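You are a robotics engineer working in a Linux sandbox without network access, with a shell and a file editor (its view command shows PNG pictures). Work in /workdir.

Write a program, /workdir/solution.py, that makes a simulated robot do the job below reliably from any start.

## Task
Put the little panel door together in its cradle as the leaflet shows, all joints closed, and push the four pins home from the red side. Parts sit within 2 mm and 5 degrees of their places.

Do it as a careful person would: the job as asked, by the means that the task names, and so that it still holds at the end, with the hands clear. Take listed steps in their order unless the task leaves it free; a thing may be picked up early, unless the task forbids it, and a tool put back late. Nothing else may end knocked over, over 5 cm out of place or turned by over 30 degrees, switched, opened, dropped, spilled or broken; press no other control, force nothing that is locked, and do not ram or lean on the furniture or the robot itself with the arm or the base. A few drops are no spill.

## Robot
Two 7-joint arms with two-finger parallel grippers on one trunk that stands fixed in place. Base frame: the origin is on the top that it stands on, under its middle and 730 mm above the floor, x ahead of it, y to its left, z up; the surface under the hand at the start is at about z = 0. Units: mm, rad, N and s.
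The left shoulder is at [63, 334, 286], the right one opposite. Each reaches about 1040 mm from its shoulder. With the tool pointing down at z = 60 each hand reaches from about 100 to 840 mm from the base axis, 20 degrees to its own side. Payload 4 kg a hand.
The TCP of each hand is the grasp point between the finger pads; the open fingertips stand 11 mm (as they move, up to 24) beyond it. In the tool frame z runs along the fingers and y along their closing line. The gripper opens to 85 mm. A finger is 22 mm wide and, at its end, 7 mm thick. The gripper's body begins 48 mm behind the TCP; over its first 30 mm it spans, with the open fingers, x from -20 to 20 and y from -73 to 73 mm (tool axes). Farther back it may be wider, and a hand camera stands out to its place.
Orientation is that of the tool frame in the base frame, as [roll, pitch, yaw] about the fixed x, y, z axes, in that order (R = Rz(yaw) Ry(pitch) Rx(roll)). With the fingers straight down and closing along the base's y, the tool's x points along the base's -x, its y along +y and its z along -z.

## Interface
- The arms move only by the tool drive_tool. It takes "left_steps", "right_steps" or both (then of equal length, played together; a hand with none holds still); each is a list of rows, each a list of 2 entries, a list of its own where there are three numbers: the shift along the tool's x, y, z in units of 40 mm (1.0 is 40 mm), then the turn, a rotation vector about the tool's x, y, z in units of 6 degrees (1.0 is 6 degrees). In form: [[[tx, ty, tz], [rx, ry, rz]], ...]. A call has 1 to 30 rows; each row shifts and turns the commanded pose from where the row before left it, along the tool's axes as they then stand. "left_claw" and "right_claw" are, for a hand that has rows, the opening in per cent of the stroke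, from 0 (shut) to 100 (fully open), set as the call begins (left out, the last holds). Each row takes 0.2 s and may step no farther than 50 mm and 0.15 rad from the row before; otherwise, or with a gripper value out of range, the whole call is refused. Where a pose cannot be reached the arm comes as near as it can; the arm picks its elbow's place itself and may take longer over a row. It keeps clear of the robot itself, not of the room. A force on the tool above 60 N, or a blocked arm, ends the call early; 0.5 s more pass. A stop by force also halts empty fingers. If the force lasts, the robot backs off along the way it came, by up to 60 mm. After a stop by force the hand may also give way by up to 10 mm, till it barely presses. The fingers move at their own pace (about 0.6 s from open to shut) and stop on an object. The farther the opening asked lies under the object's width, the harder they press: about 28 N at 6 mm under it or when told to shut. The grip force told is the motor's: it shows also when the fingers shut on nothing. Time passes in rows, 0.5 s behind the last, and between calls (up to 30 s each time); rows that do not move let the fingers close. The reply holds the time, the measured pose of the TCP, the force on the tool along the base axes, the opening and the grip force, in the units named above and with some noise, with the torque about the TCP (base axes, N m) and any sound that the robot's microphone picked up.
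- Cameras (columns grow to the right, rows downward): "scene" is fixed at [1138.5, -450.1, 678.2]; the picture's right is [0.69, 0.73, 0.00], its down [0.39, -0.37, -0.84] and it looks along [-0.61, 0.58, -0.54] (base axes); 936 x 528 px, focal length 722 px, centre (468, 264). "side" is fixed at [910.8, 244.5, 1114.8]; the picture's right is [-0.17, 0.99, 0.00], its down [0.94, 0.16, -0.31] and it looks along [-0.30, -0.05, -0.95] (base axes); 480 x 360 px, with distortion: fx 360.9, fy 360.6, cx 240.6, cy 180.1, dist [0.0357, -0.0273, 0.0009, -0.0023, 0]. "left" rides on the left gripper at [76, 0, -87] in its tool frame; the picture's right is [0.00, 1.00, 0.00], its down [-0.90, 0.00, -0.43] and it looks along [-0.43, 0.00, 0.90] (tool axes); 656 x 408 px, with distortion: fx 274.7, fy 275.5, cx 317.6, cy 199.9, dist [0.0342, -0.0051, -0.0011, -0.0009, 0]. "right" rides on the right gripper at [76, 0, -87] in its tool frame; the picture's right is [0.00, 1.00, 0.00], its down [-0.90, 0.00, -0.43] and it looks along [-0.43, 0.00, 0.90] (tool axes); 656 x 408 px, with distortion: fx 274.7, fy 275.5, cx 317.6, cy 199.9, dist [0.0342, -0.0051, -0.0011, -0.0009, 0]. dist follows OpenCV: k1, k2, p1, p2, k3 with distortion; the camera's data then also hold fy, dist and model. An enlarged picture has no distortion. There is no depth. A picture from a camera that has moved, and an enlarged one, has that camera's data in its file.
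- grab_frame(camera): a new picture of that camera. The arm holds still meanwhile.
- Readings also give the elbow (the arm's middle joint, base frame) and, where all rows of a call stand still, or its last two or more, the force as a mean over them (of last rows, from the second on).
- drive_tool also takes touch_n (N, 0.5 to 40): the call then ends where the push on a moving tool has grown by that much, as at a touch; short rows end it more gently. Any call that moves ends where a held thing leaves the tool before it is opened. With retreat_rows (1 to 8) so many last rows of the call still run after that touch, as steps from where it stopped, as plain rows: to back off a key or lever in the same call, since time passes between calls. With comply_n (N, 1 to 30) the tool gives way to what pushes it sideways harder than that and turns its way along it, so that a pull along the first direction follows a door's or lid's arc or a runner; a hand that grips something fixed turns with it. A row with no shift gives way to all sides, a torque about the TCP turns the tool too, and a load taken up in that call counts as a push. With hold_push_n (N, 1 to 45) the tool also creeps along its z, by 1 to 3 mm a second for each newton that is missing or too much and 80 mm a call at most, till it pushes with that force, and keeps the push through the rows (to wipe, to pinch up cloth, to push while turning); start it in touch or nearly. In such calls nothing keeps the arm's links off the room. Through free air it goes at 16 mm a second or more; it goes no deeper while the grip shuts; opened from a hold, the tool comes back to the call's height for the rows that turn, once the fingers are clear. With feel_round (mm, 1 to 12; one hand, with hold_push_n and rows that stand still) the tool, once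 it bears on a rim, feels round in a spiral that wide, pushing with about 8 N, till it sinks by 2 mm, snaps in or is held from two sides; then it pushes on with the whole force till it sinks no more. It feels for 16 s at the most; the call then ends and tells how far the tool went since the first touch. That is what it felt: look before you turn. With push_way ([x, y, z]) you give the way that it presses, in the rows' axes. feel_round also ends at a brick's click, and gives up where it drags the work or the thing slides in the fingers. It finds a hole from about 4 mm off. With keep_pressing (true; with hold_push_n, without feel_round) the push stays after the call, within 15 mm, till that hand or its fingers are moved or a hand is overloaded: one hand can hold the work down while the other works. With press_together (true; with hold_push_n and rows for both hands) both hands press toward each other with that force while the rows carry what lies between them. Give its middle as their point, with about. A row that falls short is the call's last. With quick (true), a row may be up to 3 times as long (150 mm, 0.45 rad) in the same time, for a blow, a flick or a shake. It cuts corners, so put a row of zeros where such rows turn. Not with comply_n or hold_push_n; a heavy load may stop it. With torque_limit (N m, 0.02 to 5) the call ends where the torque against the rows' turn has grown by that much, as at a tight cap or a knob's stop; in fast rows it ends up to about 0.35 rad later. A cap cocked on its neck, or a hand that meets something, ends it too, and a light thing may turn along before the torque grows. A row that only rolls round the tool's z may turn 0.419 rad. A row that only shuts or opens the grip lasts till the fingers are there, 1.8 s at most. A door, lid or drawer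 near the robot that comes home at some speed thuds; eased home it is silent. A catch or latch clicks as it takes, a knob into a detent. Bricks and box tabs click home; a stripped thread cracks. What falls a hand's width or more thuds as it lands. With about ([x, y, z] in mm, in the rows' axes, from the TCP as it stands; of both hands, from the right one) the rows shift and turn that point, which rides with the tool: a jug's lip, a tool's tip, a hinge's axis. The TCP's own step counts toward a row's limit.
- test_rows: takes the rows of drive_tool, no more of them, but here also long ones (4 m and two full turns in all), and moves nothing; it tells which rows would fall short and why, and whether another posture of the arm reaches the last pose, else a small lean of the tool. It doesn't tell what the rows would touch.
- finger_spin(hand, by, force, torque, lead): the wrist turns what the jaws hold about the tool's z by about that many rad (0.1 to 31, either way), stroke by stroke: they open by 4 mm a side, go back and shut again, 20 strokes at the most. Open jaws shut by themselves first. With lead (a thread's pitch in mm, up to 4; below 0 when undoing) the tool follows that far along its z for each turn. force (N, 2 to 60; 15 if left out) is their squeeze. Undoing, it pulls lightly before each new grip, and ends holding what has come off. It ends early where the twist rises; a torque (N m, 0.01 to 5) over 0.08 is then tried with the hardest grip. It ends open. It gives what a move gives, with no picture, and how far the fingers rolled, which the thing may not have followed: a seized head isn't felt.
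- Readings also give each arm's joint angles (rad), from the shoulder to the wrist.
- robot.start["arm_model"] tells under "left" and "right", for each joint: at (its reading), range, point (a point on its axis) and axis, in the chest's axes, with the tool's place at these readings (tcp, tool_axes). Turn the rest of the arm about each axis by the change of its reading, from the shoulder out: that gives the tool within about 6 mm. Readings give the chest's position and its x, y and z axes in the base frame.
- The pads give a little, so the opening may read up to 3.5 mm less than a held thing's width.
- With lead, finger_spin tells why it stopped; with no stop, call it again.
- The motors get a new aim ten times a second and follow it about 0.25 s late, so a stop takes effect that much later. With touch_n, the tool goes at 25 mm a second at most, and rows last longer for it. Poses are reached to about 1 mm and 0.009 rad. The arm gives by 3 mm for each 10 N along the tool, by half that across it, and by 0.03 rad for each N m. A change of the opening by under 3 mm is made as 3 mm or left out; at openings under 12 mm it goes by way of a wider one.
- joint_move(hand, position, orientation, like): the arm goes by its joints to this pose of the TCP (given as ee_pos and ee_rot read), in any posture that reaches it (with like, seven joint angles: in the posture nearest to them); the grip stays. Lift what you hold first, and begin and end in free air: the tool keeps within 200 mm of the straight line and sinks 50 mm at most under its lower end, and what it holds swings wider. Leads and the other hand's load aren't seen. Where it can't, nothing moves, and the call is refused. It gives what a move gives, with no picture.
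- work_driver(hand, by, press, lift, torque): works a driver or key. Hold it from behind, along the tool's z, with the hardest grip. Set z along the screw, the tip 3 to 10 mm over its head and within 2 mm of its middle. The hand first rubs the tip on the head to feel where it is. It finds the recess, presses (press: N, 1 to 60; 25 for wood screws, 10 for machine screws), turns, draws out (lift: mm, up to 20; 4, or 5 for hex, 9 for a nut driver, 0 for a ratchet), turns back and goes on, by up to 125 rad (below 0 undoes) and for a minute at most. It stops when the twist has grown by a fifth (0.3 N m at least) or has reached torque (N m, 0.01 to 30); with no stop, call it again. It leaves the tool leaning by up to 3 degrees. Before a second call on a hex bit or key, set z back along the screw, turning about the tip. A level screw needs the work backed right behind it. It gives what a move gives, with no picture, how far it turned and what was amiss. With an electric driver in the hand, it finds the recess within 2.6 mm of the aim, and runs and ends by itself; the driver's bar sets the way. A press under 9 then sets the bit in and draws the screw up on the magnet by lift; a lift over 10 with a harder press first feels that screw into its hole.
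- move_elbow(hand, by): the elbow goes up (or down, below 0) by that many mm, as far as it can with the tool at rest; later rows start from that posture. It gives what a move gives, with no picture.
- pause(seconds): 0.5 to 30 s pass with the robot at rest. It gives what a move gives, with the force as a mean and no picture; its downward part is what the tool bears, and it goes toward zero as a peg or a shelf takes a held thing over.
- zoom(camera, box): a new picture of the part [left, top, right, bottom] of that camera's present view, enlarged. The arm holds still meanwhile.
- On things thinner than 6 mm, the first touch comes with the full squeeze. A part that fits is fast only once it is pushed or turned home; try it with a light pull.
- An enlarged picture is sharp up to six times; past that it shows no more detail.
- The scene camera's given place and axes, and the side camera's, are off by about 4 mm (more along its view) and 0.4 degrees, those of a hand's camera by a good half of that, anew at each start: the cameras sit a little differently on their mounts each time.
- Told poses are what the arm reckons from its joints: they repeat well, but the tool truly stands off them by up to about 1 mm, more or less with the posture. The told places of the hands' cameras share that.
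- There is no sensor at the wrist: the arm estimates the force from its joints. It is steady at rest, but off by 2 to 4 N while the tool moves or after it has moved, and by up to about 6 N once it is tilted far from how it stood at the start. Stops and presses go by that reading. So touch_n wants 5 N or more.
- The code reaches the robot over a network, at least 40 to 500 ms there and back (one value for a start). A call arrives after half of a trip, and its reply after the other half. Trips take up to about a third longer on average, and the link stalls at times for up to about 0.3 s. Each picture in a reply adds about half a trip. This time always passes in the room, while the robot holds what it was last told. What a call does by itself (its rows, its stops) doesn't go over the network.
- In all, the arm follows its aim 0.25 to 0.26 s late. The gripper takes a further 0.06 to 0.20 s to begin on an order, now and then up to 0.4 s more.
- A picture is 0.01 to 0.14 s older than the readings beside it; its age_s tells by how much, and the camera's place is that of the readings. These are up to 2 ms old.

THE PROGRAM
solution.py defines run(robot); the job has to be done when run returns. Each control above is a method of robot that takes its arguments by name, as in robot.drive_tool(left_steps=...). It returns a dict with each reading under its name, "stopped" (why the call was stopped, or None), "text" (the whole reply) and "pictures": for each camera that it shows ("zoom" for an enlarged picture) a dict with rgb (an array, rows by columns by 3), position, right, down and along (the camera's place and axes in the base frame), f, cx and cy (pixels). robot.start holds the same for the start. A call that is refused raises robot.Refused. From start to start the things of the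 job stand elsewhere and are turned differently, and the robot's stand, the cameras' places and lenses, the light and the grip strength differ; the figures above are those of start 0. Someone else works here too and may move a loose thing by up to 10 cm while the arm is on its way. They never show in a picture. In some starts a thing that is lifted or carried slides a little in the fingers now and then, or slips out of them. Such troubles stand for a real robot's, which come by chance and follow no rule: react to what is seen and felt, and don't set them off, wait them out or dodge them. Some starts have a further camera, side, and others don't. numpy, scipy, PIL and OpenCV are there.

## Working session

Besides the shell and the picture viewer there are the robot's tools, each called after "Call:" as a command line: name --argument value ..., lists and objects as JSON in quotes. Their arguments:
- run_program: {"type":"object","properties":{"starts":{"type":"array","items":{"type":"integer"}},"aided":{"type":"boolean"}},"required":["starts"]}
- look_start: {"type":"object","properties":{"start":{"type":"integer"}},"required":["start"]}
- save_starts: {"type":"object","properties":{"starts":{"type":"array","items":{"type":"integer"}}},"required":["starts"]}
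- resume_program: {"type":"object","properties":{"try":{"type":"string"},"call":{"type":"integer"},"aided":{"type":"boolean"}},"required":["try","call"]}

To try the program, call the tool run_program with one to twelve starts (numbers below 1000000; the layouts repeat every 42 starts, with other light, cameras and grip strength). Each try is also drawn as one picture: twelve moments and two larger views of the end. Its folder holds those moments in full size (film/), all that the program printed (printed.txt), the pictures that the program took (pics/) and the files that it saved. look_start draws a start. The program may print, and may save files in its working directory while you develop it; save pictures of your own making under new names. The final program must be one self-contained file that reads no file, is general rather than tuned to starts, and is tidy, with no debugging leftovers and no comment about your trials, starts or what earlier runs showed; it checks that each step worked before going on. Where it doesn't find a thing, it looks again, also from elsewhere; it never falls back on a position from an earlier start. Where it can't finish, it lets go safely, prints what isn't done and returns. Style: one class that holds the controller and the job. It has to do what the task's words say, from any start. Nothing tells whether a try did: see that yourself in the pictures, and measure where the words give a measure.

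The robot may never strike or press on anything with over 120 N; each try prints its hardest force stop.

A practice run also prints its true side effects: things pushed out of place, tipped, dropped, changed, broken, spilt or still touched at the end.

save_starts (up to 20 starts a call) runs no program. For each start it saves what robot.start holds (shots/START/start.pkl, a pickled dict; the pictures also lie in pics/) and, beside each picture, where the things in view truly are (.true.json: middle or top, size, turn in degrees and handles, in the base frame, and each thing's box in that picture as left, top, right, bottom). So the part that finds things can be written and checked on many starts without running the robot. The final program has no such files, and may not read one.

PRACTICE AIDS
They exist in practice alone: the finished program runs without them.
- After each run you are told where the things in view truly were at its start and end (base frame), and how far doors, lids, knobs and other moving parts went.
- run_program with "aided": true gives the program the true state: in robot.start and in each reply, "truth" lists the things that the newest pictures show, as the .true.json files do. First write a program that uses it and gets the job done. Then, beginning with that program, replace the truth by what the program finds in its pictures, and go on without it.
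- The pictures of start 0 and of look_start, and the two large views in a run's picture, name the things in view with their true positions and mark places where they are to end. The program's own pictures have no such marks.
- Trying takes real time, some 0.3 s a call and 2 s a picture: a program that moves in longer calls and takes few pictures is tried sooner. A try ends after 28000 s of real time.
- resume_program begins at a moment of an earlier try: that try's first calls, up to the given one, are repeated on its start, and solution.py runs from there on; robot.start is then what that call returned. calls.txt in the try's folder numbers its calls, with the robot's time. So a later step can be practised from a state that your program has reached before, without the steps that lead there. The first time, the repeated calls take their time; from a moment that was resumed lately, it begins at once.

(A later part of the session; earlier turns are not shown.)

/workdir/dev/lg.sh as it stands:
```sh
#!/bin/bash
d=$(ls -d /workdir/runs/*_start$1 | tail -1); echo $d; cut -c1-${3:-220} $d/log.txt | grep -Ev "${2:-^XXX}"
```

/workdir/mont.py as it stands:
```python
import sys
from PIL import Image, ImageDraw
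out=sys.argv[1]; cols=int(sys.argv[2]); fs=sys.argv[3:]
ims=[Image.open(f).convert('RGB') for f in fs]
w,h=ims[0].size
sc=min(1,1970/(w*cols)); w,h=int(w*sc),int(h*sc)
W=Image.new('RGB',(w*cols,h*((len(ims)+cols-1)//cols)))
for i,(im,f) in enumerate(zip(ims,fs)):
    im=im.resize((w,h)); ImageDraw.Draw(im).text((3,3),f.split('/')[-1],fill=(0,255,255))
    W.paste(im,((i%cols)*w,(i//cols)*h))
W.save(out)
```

```bash
cd /workdir; dev/lg.sh 3 ' (door|scene|parts) ' 300
```

```text
/workdir/runs/013_start3
174 PLAN first end rail ((left [2.0 0.6 0.3] 36 [0.3 -0.3 -0.9] [-0.3 -0.0 -1.0]) (left [0.2 4.8 0.8] 36 [0.7 0.0 -0.7] [0.7 -0.0 -0.7])) 301.50
179 hover end rail [-0.5 -0.3 0.6][-0.1 -0.1 0.0] 0.90 135.52 0.92
184 at grasp [0.3 0.2 -0.4][0.3 0.3 0.2] [1.5 1.7 0.4] 59.20
185 closed 36.00 29.50 [1.3 1.6 0.8]
186 lifted 36.00 [2.3 0.6 -1.3]
193 set down 2.87 [-0.9 1.3 2.6]
198 hover end rail [-0.8 -0.9 -0.1][0.0 -0.2 -0.5] 0.91 129.22 0.85
203 at grasp [-0.2 0.1 -0.6][0.0 0.1 0.2] [-1.2 1.3 0.4] 58.90
204 closed 36.00 29.40 [-1.5 1.5 0.4]
205 lifted 36.00 [1.5 1.1 -3.5]
207 REFUSED joint_move it found no way there; nothing moved
207 refused left [1.1 0.6 -0.1 1.8 1.3 0.8 -2.2] [0.5 0.5 -0.5 2.1 1.6 0.8 0.9] [472.4 -65.4 160.4] [492.5 63.6 189.1] [300.3 -639.6 399.7]
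210 by rows [0.7 0.4 -0.2 2.1 1.6 0.7 0.9]
215   part [1.0 0.9 1.1][-0.2 0.2 -0.2] ((0.78 54.12) (0.84 113.67))
220   part [0.1 0.4 0.2][-0.0 -0.0 -0.1] ((0.74 51.12) (0.85 112.67))
224 entered [-0.7 0.7 15.7] [1.7 -0.5 -0.2] 36.00 None 
225 near [0.6 0.4 6.1] [1.7 -0.2 0.4] 36.00 None 
226 pressed [0.1 0.2 0.3] [2.1 -1.6 1.9] 36.00 stopped in row 14 (left hand): the force on the tool changed by as much as was asked; the commanded pose now lies on the row's line, as far along as the tool got 
228 eased [0.2 -0.1 0.4] [1.8 -1.7 1.6] 36.00 None 
232   part [-0.7 -0.5 0.1][0.2 -0.1 0.0] ((0.74 98.76) (0.82 102.43))
232 RESULT first end rail [-0.5 0.7 0.1] ((cradle [-1.7 -0.9 32.0] 0) (stile [-1.8 -0.9 57.0] 0) (rail [115.1 -0.1 134.1] 180) (rail [-1.9 -0.8 134.0] 180) (rail [-118.9 -1.4 133.9] 0))
232 CHECKPOINT first end rail 403.20
232 PLAN first panel ((left [0.0 0.0 0.0] 13.80 [0.0 -0.0 -1.0] [-0.0 -0.0 -1.0])) 403.20
236 hover panel [-0.3 0.3 -0.3][0.1 0.2 -0.2] 0.70 129.85 0.76
241 at grasp [0.4 -0.4 0.1][-0.2 -0.1 -0.1] [0.7 0.4 0.9] 37.10
242 closed 13.90 29.80 [0.9 0.3 0.7]
243 lifted 13.90 [0.2 0.5 -0.6]
250   part [-0.1 -0.1 0.6][0.1 0.3 -0.0] ((0.75 130.84) (0.77 135.66))
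255   part [-0.0 -0.3 0.6][0.1 0.0 -0.1] ((0.75 128.55) (0.76 132.48))
259 entered [-0.0 -0.9 118.3] [-0.8 -0.5 1.1] 13.90 None 
260 near [-0.3 0.4 4.8] [-1.4 0.8 0.6] 13.90 None 
261 pressed [-1.0 0.1 0.5] [-1.2 0.7 1.7] 13.90 stopped in row 13 (left hand): the force on the tool changed by as much as was asked; the commanded pose now lies on the row's line, as far along as the tool got 
263 eased [-0.9 0.2 0.6] [-1.1 0.6 1.1] 13.90 None 
267   part [0.0 0.6 0.0][0.2 -0.2 -0.2] ((0.65 112.95) (0.71 89.75))
267 RESULT first panel [0.6 -0.0 0.0] ((cradle [-2.0 0.1 32.1] 0) (stile [-2.0 0.0 57.1] 0) (rail [114.9 0.2 134.2] 180) (rail [-2.1 -0.1 134.1] 180) (rail [-119.1 -0.4 134.0] 0) (panel [-61.1 0.7 134.1] 0))
267 CHECKPOINT first panel 450.30
267 PLAN second panel ((left [0.0 0.0 0.0] 13.80 [-0.0 -0.0 -1.0] [0.0 -0.0 -1.0])) 450.30
270 hover panel [0.1 1.2 -0.4][0.2 -0.0 0.1] 0.70 129.79 0.73
275 at grasp [0.1 -0.2 -0.6][0.1 0.1 0.2] [0.4 0.2 0.1] 37.10
276 closed 13.90 29.70 [0.2 0.1 0.8]
277 lifted 13.90 [0.0 1.0 -0.5]
284   part [-0.0 -0.5 1.3][0.3 0.1 0.3] ((0.75 128.22) (0.76 135.93))
289   part [0.2 0.5 -0.3][-0.0 0.0 -0.0] ((0.77 128.19) (0.76 130.61))
293 entered [0.4 -0.4 117.9] [0.7 0.0 0.5] 13.90 None 
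294 near [-0.0 -0.5 5.8] [1.1 -0.3 -1.5] 13.90 None 
295 pressed [-0.0 -0.5 0.0] [-0.3 0.5 0.3] 13.90 stopped in row 14 (left hand): the force on the tool changed by as much as was asked; the commanded pose now lies on the row's line, as far along as the tool got 
297 eased [-0.0 -0.6 0.0] [-0.2 0.8 0.4] 13.90 None 
301   part [0.6 0.5 -0.4][-0.0 -0.4 -0.3] ((0.64 113.06) (0.73 86.94))
301 RESULT second panel [0.5 -0.6 -0.4] ((cradle [-2.2 -0.4 32.4] 0) (stile [-2.2 -0.4 57.4] 0) (rail [114.7 -0.1 134.5] 180) (rail [-2.3 -0.4 134.4] 180) (rail [-119.3 -0.7 134.3] 0) (panel [55.7 -0.2 134.4] 0) (panel [-61.3 -0.6 134.3] 0))
301 CHECKPOINT second panel 492.70
301 PLAN top stile ((right [0.1 0.2 0.7] 18 [-0.3 -0.0 -1.0] [0.0 0.3 -1.0])) 492.70
305 hover stile [-0.3 0.2 0.7][-0.0 -0.1 -0.0] 0.94 66.09 0.59
310 at grasp [-1.1 -0.3 -0.5][0.1 0.2 0.3] [1.6 -1.4 -0.8] 40.90
311 closed 18.00 29.80 [1.4 -1.5 0.3]
312 lifted 18.00 [1.4 -1.2 -1.6]
319   part [-0.3 -0.6 -0.9][0.4 0.0 0.2] ((0.77 43.85) (0.90 70.27))
324   part [-0.4 -0.0 0.8][-0.1 0.0 -0.0] ((0.78 43.84) (0.85 68.55))
328 entered [-0.2 0.4 16.2] [0.5 -0.2 -1.0] 18.00 None 
329 near [0.1 0.1 5.4] [-0.1 0.1 0.2] 18.00 None 
330 pressed [-0.2 -0.2 -0.1] [0.1 1.8 9.6] 18.00 None 
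332 eased [-0.1 -0.7 -0.1] [-0.5 2.0 8.4] 18.00 None 
336   part [0.3 -0.2 0.6][0.0 0.0 0.0] ((0.87 63.07) (0.83 100.49))
336 RESULT top stile [-0.2 0.3 -0.6] ((cradle [0.1 -0.6 31.9] 0) (stile [0.1 -0.5 56.9] 0) (stile [-0.1 -0.4 210.9] 180) (rail [117.0 -1.4 134.0] 180) (rail [0.0 -0.5 133.9] 180) (rail [-117.0 -0.5 133.7] 0) (panel [58.0 -0.4 133.9] 0) (panel [-59.0 -0.5 133.8] 0))
336 CHECKPOINT top stile 542.70
336 PLAN second lower pin ((left [1.0 1.4 1.8] 15 [0.2 0.1 -1.0] [-0.3 -0.5 -0.8])) 542.70
343 hover pin [2.1 0.9 0.2][0.0 -2.1 -1.8] 0.77 84.56 0.76
348 at grasp [-0.0 0.9 -0.4][0.1 -0.1 0.2] [-1.1 0.8 1.2] 38.00
349 closed 14.80 30.00 [-1.0 0.3 0.8]
350 lifted 14.80 [-0.8 0.9 -0.3]
357   part [0.8 1.0 0.5][0.0 1.5 -0.8] ((0.72 30.12) (0.84 27.50))
362   part [0.3 0.4 0.6][0.0 0.1 -0.0] ((0.72 30.55) (0.83 25.45))
366 entered [-0.1 -16.0 -0.3] [1.7 0.8 0.3] 14.80 None 
367   push [-0.0 -14.6 -0.5] [1.7 1.0 0.4] 14.80 None 
368   push [0.0 -13.0 -0.4] [0.6 0.5 -0.1] 14.80 None 
369   push [-0.2 -12.3 -0.4] [0.6 0.3 0.3] 14.80 None 
370   push [-0.2 -10.3 -0.4] [0.4 0.7 0.3] 14.80 None 
371   push [-0.3 -9.4 -0.4] [0.7 0.6 -0.0] 14.80 None 
372   push [-0.4 -7.6 -0.4] [1.5 0.2 -1.3] 14.80 None 
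373   push [-0.4 -5.9 -0.3] [0.6 0.3 -1.2] 14.80 None 
374   push [-0.2 -4.4 -0.5] [2.4 0.2 -0.6] 14.80 None 
375   push [-0.3 -4.0 -0.6] [2.8 -1.0 1.0] 14.80 None 
376   push [-0.6 -2.4 -0.5] [2.9 -1.2 1.5] 14.80 None 
377   push [-0.5 -0.3 -0.5] [1.5 -1.2 1.3] 14.80 None 
378   push [-0.6 0.5 -0.5] [1.0 -0.9 2.2] 14.80 None 
379   push [-0.6 0.7 -0.3] [1.5 -3.9 1.8] 14.80 None 
380   push [-0.6 0.9 -0.3] [1.9 -5.7 1.6] 14.80 None 
381   push [-0.3 1.8 -0.2] [1.1 -7.8 1.0] 14.80 None 
382   push [-0.1 3.0 -0.0] [2.0 -7.7 1.4] 14.80 None 
383   push [0.2 4.2 0.1] [1.9 -7.6 1.1] 14.80 None 
384   push [0.1 5.0 -0.1] [1.6 -8.3 2.9] 14.80 None 
385   push [0.2 6.6 0.5] [2.7 -9.0 3.0] 14.80 None 
386   push [0.2 8.8 -0.3] [1.5 -7.4 2.9] 14.80 None 
388 eased [0.2 8.8 -0.3] [1.6 -7.4 3.3] 14.80 None 
392   part [-1.4 0.5 -0.0][-0.0 0.2 -0.1] ((0.46 50.88) (0.44 37.91))
392 RESULT second lower pin [0.5 -0.1 -1.4] ((cradle [-2.8 -0.7 32.1] 0) (stile [-2.8 -0.6 57.1] 0) (stile [-2.6 -0.1 211.1] 180) (pin [114.0 -11.6 62.9] 92) (rail [114.4 0.6 133.9] 180) (rail [-2.7 -0.3 134.1] 180) (rail [-119.7 -1.3 134.3] 0) (panel [55.4 0.1 134.0] 0) (panel [-60.7 -0.8 134.2] 0)
392 CHECKPOINT second lower pin 611.60
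392 PLAN first lower pin ((right [1.0 2.7 2.0] 15 [0.2 0.0 -1.0] [-0.3 0.5 -0.8])) 611.60
396 hover pin [0.8 0.4 -0.0][-0.6 -2.3 -0.1] 0.87 85.59 0.76
401 at grasp [-0.2 0.7 -1.3][0.1 -0.4 -0.3] [0.7 -0.8 0.6] 38.30
402 closed 14.80 29.80 [1.3 0.0 1.0]
403 lifted 14.80 [0.4 -1.5 0.9]
404 REFUSED joint_move it found no way there; nothing moved
404 refused right [0.3 0.7 -0.0 1.7 0.2 0.5 2.4] [0.4 0.9 0.0 0.9 -0.6 1.3 -0.0] [593.6 -184.7 90.0] [622.2 67.7 246.7] [300.4 639.8 399.8]
407 by rows [0.5 0.9 0.3 0.9 -0.8 1.4 0.0]
413   part [-0.3 0.2 -0.0][0.0 -1.3 -0.8] ((0.73 31.05) (0.00 0.00))
418   part [-0.1 0.1 0.4][-0.0 0.0 0.0] ((0.84 31.20) (0.00 0.00))
422 entered [-0.5 -17.4 -0.3] [-0.6 -1.2 -0.7] 14.80 None 
423   push [-0.3 -15.3 -0.2] [-0.0 -0.8 -1.1] 14.80 None 
424   push [-0.2 -13.9 -0.2] [-0.5 -0.4 -1.3] 14.80 None 
425   push [-0.0 -12.5 -0.2] [-0.1 -0.3 -1.1] 14.80 None 
426   push [0.0 -11.0 -0.5] [-0.3 -0.3 -1.6] 14.80 None 
427   push [0.2 -9.7 -0.3] [-0.6 -1.2 -1.1] 14.80 None 
428   push [0.2 -8.4 -0.5] [0.1 -0.7 -1.3] 14.80 None 
429   push [0.3 -7.1 -0.5] [-0.1 -1.2 -1.0] 14.80 None 
430   push [0.3 -4.6 -0.4] [0.1 -0.5 -0.4] 14.80 None 
431   push [0.3 -3.5 -0.4] [1.3 -0.2 0.3] 14.80 None 
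432   push [0.4 -2.1 -0.5] [0.7 0.5 -0.1] 14.80 None 
433   push [0.4 -0.8 -0.3] [-0.6 0.5 0.7] 14.80 None 
434   push [0.2 0.2 -0.3] [0.8 -2.1 -0.1] 14.80 None 
435   push [-0.0 0.3 -0.1] [1.1 -4.7 -0.5] 14.80 None 
436   push [-0.1 0.4 0.0] [1.1 -6.4 -0.8] 14.80 None 
437   push [-0.5 1.9 0.1] [0.8 -6.5 -0.5] 14.80 None 
438   push [-1.1 3.3 0.4] [0.7 -6.2 -0.2] 14.80 None 
439   push [-1.2 4.8 0.4] [0.3 -5.8 -0.5] 14.80 None 
440   push [-1.5 5.8 0.2] [0.6 -6.9 -1.4] 14.80 None 
441   push [-1.7 7.3 0.4] [0.6 -6.8 -0.1] 14.80 None 
442   push [-1.6 8.4 0.6] [1.5 -7.2 -0.8] 14.80 None 
444 eased [-1.5 8.4 0.5] [1.3 -6.0 -0.5] 14.80 None 
448   part [-5.0 -2.9 1.9][-0.0 0.3 -0.3] ((0.73 49.43) (0.53 16.49))
448 RESULT first lower pin [-2.8 1.9 -5.1] ((cradle [-0.2 -0.6 32.1] 0) (stile [-0.2 -0.5 57.1] 0) (stile [-0.7 0.2 211.1] 180) (pin [116.8 -12.2 63.5] 92) (pin [-116.2 -10.6 62.8] 92) (rail [116.6 0.1 134.4] 180) (rail [0.6 -0.1 134.1] 180) (rail [-116.4 0.7 133.8] 0) (panel [57.6 -0.0 134.3] 0) (p
448 CHECKPOINT first lower pin 695.30
448 PLAN first upper pin ((right [0.3 0.9 0.3] 15 [-0.0 -0.0 -1.0] [0.0 1.0 -0.0])) 695.30
451 hover pin [-0.0 -0.2 -0.2][0.6 -0.0 -0.0] 0.88 87.87 0.68
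456 at grasp [0.4 0.2 -1.3][0.2 0.1 -0.2] [1.6 -1.1 0.9] 37.70
457 closed 14.80 29.60 [1.6 -1.4 0.7]
458 lifted 14.80 [1.2 -0.8 -1.0]
459 REFUSED joint_move it found no way there; nothing moved
459 refused right [0.2 0.9 0.0 1.1 0.0 1.1 1.2] [0.1 0.5 0.0 1.5 -1.7 1.5 -2.1] [649.5 -195.1 90.7] [544.1 34.3 512.7] [300.4 639.8 399.8]
463 by rows [0.1 0.5 -0.1 1.5 -1.7 1.5 -2.1]
469   part [-0.8 -0.8 -0.4][0.0 -0.1 0.8] ((0.89 53.98) (0.00 0.00))
474   part [0.5 -0.0 0.0][0.0 -0.0 0.0] ((0.88 50.12) (0.26 1.87))
478 entered [0.5 -16.7 0.3] [-0.6 1.2 -0.2] 14.80 None 
479   push [-0.0 -14.9 0.0] [-0.0 0.4 -0.0] 14.80 None 
480   push [0.5 -13.9 0.0] [0.7 0.2 -0.4] 14.80 None 
481   push [0.5 -11.6 -0.3] [0.2 1.3 -0.6] 14.80 None 
482   push [0.1 -10.5 -0.2] [0.5 1.3 -0.1] 14.80 None 
483   push [0.4 -9.5 -0.1] [-0.3 0.5 0.5] 14.80 None 
484   push [0.4 -7.3 -0.0] [-0.2 1.2 -0.4] 14.80 None 
485   push [0.4 -6.3 0.0] [-0.7 0.9 -0.2] 14.80 None 
486   push [0.1 -5.7 0.0] [-0.7 0.4 -1.1] 14.80 None 
487   push [0.4 -3.3 0.1] [-0.2 1.4 -0.8] 14.80 None 
488   push [0.8 -2.2 -0.2] [-0.4 1.3 -0.9] 14.80 None 
489   push [0.2 -1.2 0.0] [-0.4 1.3 -0.8] 14.80 None 
490   push [0.3 0.8 0.3] [-0.3 0.7 0.5] 14.80 None 
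491   push [0.9 1.9 -0.1] [-0.8 0.6 0.4] 14.80 None 
492   push [0.6 3.3 -0.2] [-0.4 0.3 0.5] 14.80 None 
493   push [0.1 4.8 0.1] [-0.7 -0.6 -0.2] 14.80 None 
494   push [0.4 6.0 0.2] [-1.4 -0.1 0.3] 14.80 None 
495   push [0.7 7.3 0.6] [-1.8 -0.7 -0.0] 14.80 None 
496   push [0.2 8.6 0.1] [0.3 -1.0 -0.5] 14.80 None 
498 eased [0.1 8.7 0.1] [0.1 -1.0 -0.5] 14.80 None 
502   part [0.8 -0.4 -0.8][0.0 1.0 -0.0] ((0.88 34.46) (0.86 36.47))
502 RESULT first upper pin [-0.4 -0.8 0.8] ((cradle [0.2 -1.1 33.8] 0) (stile [0.2 -1.1 58.8] 0) (stile [-0.1 -0.9 212.8] 180) (pin [117.1 -13.0 65.0] 92) (pin [-115.9 -12.1 64.5] 92) (pin [-117.1 -12.0 206.5] 92) (rail [117.0 -1.0 136.0] 180) (rail [1.0 -1.0 135.8] 180) (rail [-117.0 -1.0 135.5] 0)
502 CHECKPOINT first upper pin 766.90
502 PLAN second upper pin ((right [6.0 2.6 0.8] 52 [-0.0 0.0 -1.0] [0.0 -0.0 -1.0]) (left [0.3 0.6 0.5] 15 [0.0 -0.0 -1.0] [-0.0 -0.7 -0.7])) 766.90
505 hover pin [0.4 -0.2 -0.0][0.1 0.1 1.8] 0.83 45.36 0.51
510 at grasp [0.2 0.3 0.0][0.5 0.2 0.2] [0.7 -1.5 -0.2] 75.10
511 closed 51.90 30.00 [0.9 -1.2 0.2]
512 lifted 51.90 [0.4 0.1 0.7]
517 set down 1.92 [0.5 -2.1 3.9]
526 hover pin [1.4 2.1 -0.3][-0.7 0.6 0.2] 0.81 87.49 0.68
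531 at grasp [-0.2 0.1 -0.7][0.3 -0.2 0.2] [0.5 -0.9 0.0] 38.30
532 closed 13.90 30.10 [0.2 -0.1 -0.1]
533 lifted 13.90 [-0.5 0.8 -0.6]
535 REFUSED joint_move it found no way there; nothing moved
535 refused left [0.7 0.2 -0.1 1.5 0.0 0.9 1.8] [-0.4 0.8 0.0 1.3 -0.7 1.4 -2.5] [446.2 -67.3 401.8] [584.5 311.8 220.4] [300.8 -640.2 399.9]
540 by rows [0.0 0.9 0.8 1.4 -1.1 1.8 -2.3]
545   part [-0.7 -0.2 -0.5][-0.0 -0.6 0.4] ((0.86 52.39) (0.90 33.65))
550   part [0.1 0.0 -0.1][-0.0 -0.0 0.0] ((0.85 48.35) (0.90 33.60))
554 entered [0.2 -16.3 -0.0] [0.9 0.2 0.7] 13.90 None 
555   push [-0.3 -14.8 -0.0] [1.0 0.2 -0.1] 13.90 None 
556   push [0.1 -13.5 -0.2] [0.7 0.8 -1.1] 13.90 None 
557   push [0.5 -11.7 -0.1] [0.6 1.0 -1.0] 13.90 None 
558   push [-0.1 -10.6 -0.1] [1.0 0.5 -0.4] 13.90 None 
559   push [0.1 -9.1 -0.2] [0.5 1.0 -0.3] 13.90 None 
560   push [0.1 -7.7 0.0] [-0.7 -0.7 -0.1] 13.90 None 
561   push [0.1 -6.2 -0.4] [-1.0 -0.5 -0.4] 13.90 None 
562   push [-0.3 -5.5 -0.2] [-0.7 -0.4 -0.7] 13.90 None 
563   push [0.1 -4.0 -0.3] [-0.6 -0.2 -1.1] 13.90 None 
564   push [-0.2 -2.4 0.0] [-0.2 -1.0 -0.9] 13.90 None 
565   push [0.1 -1.2 -0.1] [-0.2 -0.3 -1.6] 13.90 None 
566   push [0.5 0.7 0.0] [-0.4 0.3 -1.4] 13.90 None 
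567   push [-0.3 1.8 0.1] [-1.0 -0.7 -1.9] 13.90 None 
568   push [-0.0 3.1 0.2] [-1.3 0.2 -2.5] 13.90 None 
569   push [0.2 4.4 0.1] [-0.9 -0.0 -2.0] 13.90 None 
570   push [0.2 5.8 0.5] [-0.2 -0.2 -1.6] 13.90 None 
571   push [-0.2 7.5 0.5] [-0.9 -0.2 -2.4] 13.90 None 
572   push [0.1 8.7 0.6] [-2.0 -0.1 -1.6] 13.90 None 
574 eased [0.2 8.7 0.6] [-2.0 -0.0 -1.5] 13.90 None 
578   part [-0.4 -0.7 -1.2][-0.0 0.4 0.0] ((0.90 32.36) (0.84 36.53))
578 RESULT second upper pin [-0.7 -1.2 -0.4] ((cradle [-2.2 -0.6 33.7] 0) (stile [-2.2 -0.6 58.7] 0) (stile [-2.3 -0.4 212.7] 180) (pin [114.8 -12.5 64.7] 92) (pin [-118.2 -11.6 64.7] 92) (pin [-119.3 -12.4 206.7] 92) (pin [114.7 -11.3 206.7] 92) (rail [114.7 -0.4 135.7] 180) (rail [-2.3 -0.5 135.7]
578 CHECKPOINT second upper pin 889.10
```

```bash
cd /workdir && python3 mont.py pics/a.png 2 runs/013_start3/s_*pin*.jpg; ls runs/013_start3/film
```

```text
00_151s.png
01_180s.png
02_214s.png
03_257s.png
04_306s.png
05_360s.png
06_406s.png
07_475s.png
08_558s.png
09_663s.png
10_779s.png
11_889s.png
```

View /workdir/pics/a.png

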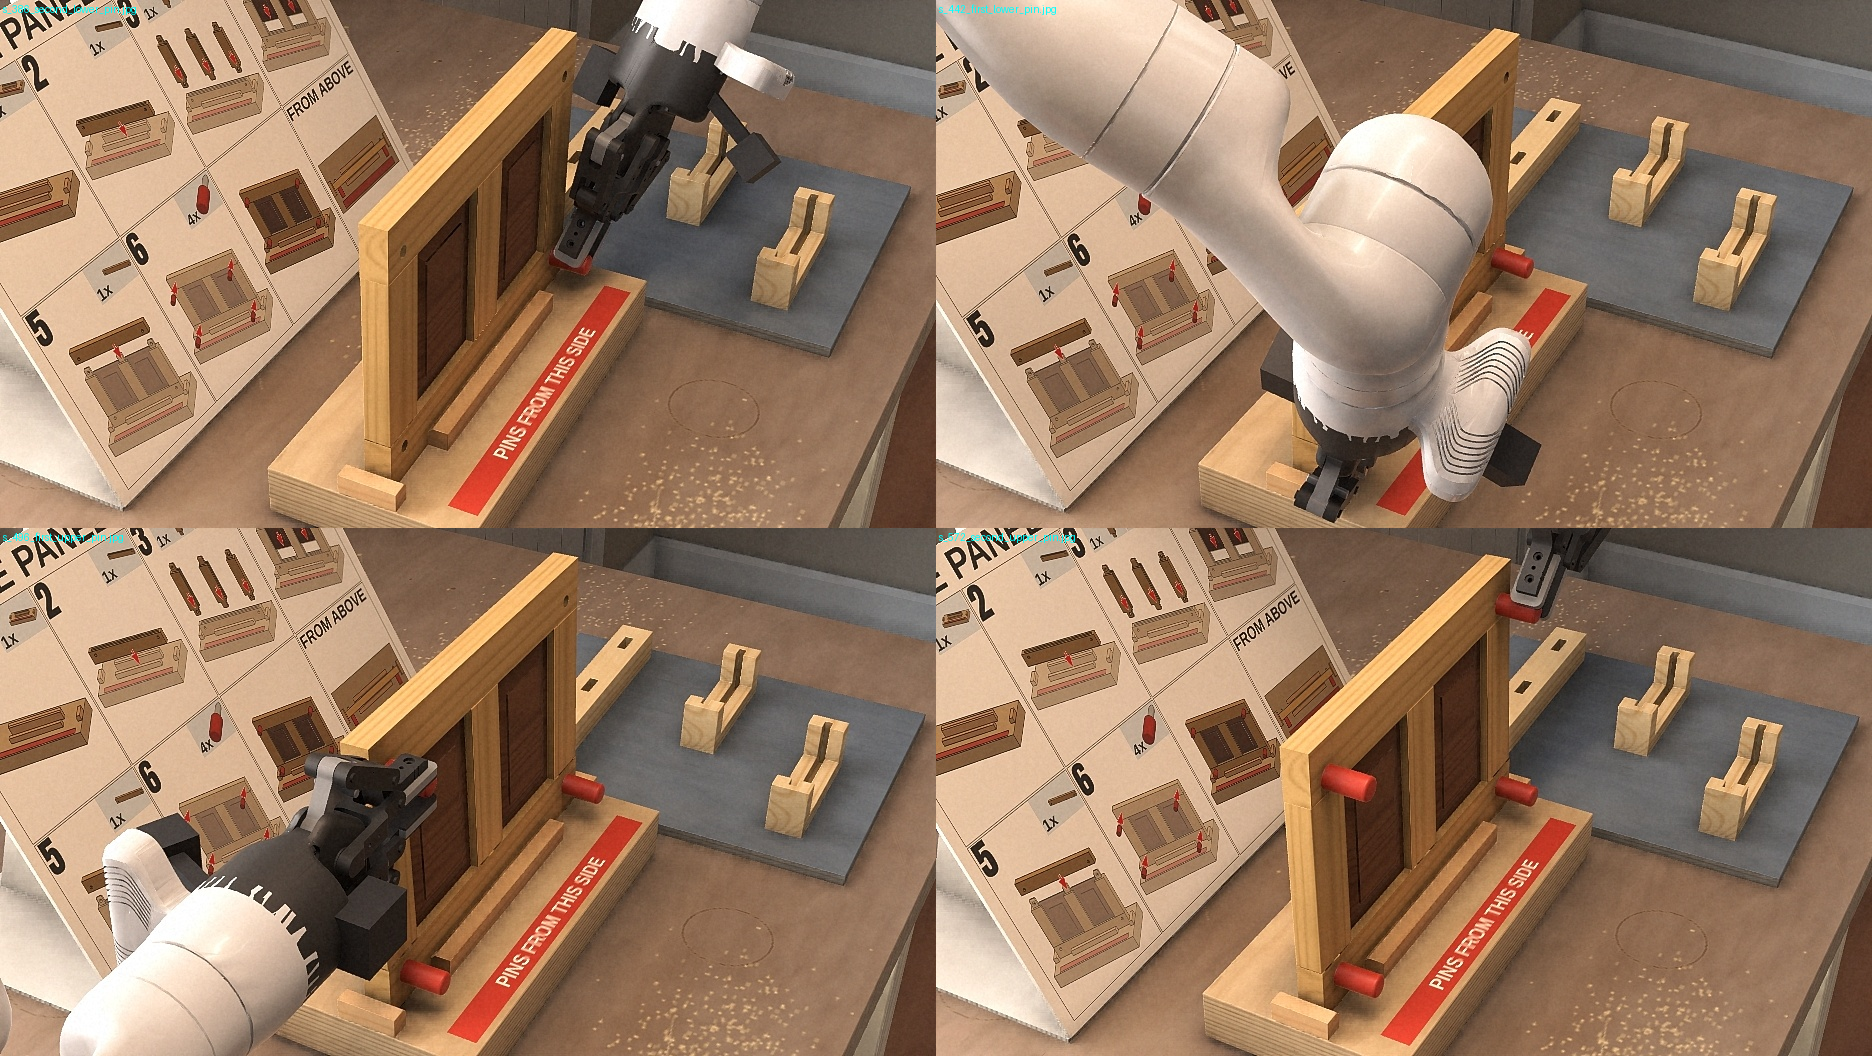

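View /workdir/runs/013_start3/o_578_far.jpg

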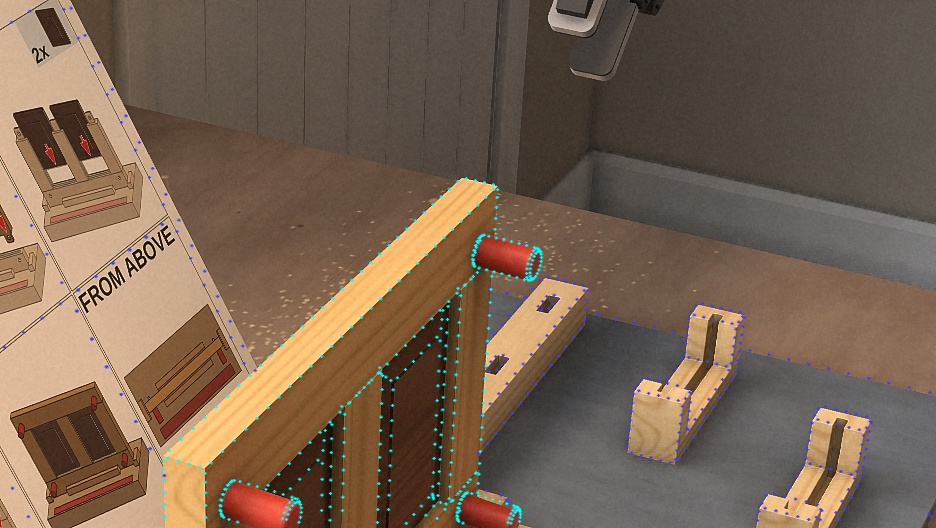

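```bash
cd /workdir && grep -E " (door|scene|parts) " runs/013_start3/log.txt | awk '$1>330' | cut -c1-100 | head -60
```

```text
335   door [0.1 0.1 0.3][-0.0 0.0 -0.0] (0.78 144.10)
336   scene [-0.4 0.5 -0.8][0.1 0.0 0.0] 0.73 532.97
336   parts [-0.0 -0.0 -0.0][0.0 0.1 -0.0] (0.69 277.45)
356   door [-0.7 1.9 -1.4][-0.0 0.1 0.1] (0.81 329.19)
357   scene [0.8 -2.2 1.6][-0.0 -0.1 -0.1] 0.81 871.23
357   parts [-0.1 0.1 0.1][0.0 0.1 -0.0] (0.78 720.59)
361   door [0.1 -0.0 0.7][-0.0 0.1 -0.0] (0.83 324.65)
362   scene [-0.0 0.0 -0.8][0.0 -0.1 0.0] 0.81 865.93
362   parts [-0.0 0.0 0.0][0.0 0.0 0.0] (0.78 721.38)
391   door [-3.6 1.2 0.5][0.2 -0.0 1.4] (0.80 458.01)
392   scene [-0.4 -0.6 -0.7][-0.2 -0.1 0.4] 0.81 843.99
392   parts [-0.1 -0.1 0.2][0.0 0.0 0.1] (0.78 796.27)
412   door [-0.4 -2.1 -0.9][-0.0 0.1 -0.0] (0.80 374.65)
413   scene [-0.0 2.9 0.1][-0.0 0.1 -0.1] 0.73 155.94
413   parts [0.1 -0.1 0.0][-0.0 0.0 0.1] (0.74 179.54)
417   door [0.1 0.1 0.4][-0.1 0.1 0.0] (0.80 347.75)
418   scene [-0.7 0.7 -1.4][0.1 0.0 -0.0] 0.77 151.07
418   parts [-0.0 -0.1 0.0][-0.0 -0.0 0.1] (0.75 159.53)
447   door [-3.5 -1.8 0.5][-0.1 -0.1 -1.6] (0.77 475.78)
448   scene [-0.8 0.4 -0.4][0.0 -0.0 -0.1] 0.73 186.08
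448   parts [-0.1 0.1 -0.0][-0.0 -0.0 -0.1] (0.73 203.34)
468   door [-0.6 -0.5 -1.5][0.1 -0.2 -0.2] (0.82 162.82)
469   scene [1.6 -0.0 2.8][0.0 0.1 -0.1] 0.79 569.23
469   parts [0.1 -0.1 -0.0][-0.0 -0.0 -0.0] (0.80 434.39)
473   door [0.4 0.4 -0.0][0.0 -0.1 0.0] (0.75 423.52)
474   scene [-0.2 -0.5 0.2][-0.0 0.0 0.1] 0.80 604.10
474   parts [-0.0 -0.0 -0.0][-0.0 0.0 -0.0] (0.77 711.01)
501   door [-0.2 -0.3 -0.1][-0.0 0.1 0.3] (0.80 495.75)
502   scene [0.2 0.3 0.1][0.1 0.0 -0.2] 0.78 932.23
502   parts [0.2 -0.0 -0.1][-0.0 -0.1 -0.0] (0.78 1065.03)
544   door [0.4 2.7 0.7][0.0 0.1 -0.2] (0.69 503.21)
545   scene [-0.1 -3.8 0.0][0.0 -0.0 0.2] 0.80 497.03
545   parts [-0.1 -0.0 0.0][0.0 0.0 -0.0] (0.74 767.38)
549   door [-0.2 0.1 -0.1][0.0 0.0 -0.1] (0.73 700.66)
550   scene [0.5 -0.6 0.5][-0.0 -0.0 0.1] 0.81 469.42
550   parts [-0.1 0.0 0.0][-0.0 0.0 -0.0] (0.75 954.70)
577   door [0.2 -0.3 -0.5][0.1 -0.1 0.2] (0.75 819.63)
578   scene [0.7 0.1 0.7][-0.0 -0.1 0.0] 0.81 433.43
578   parts [0.0 -0.0 0.0][-0.0 -0.0 0.0] (0.77 984.12)
```

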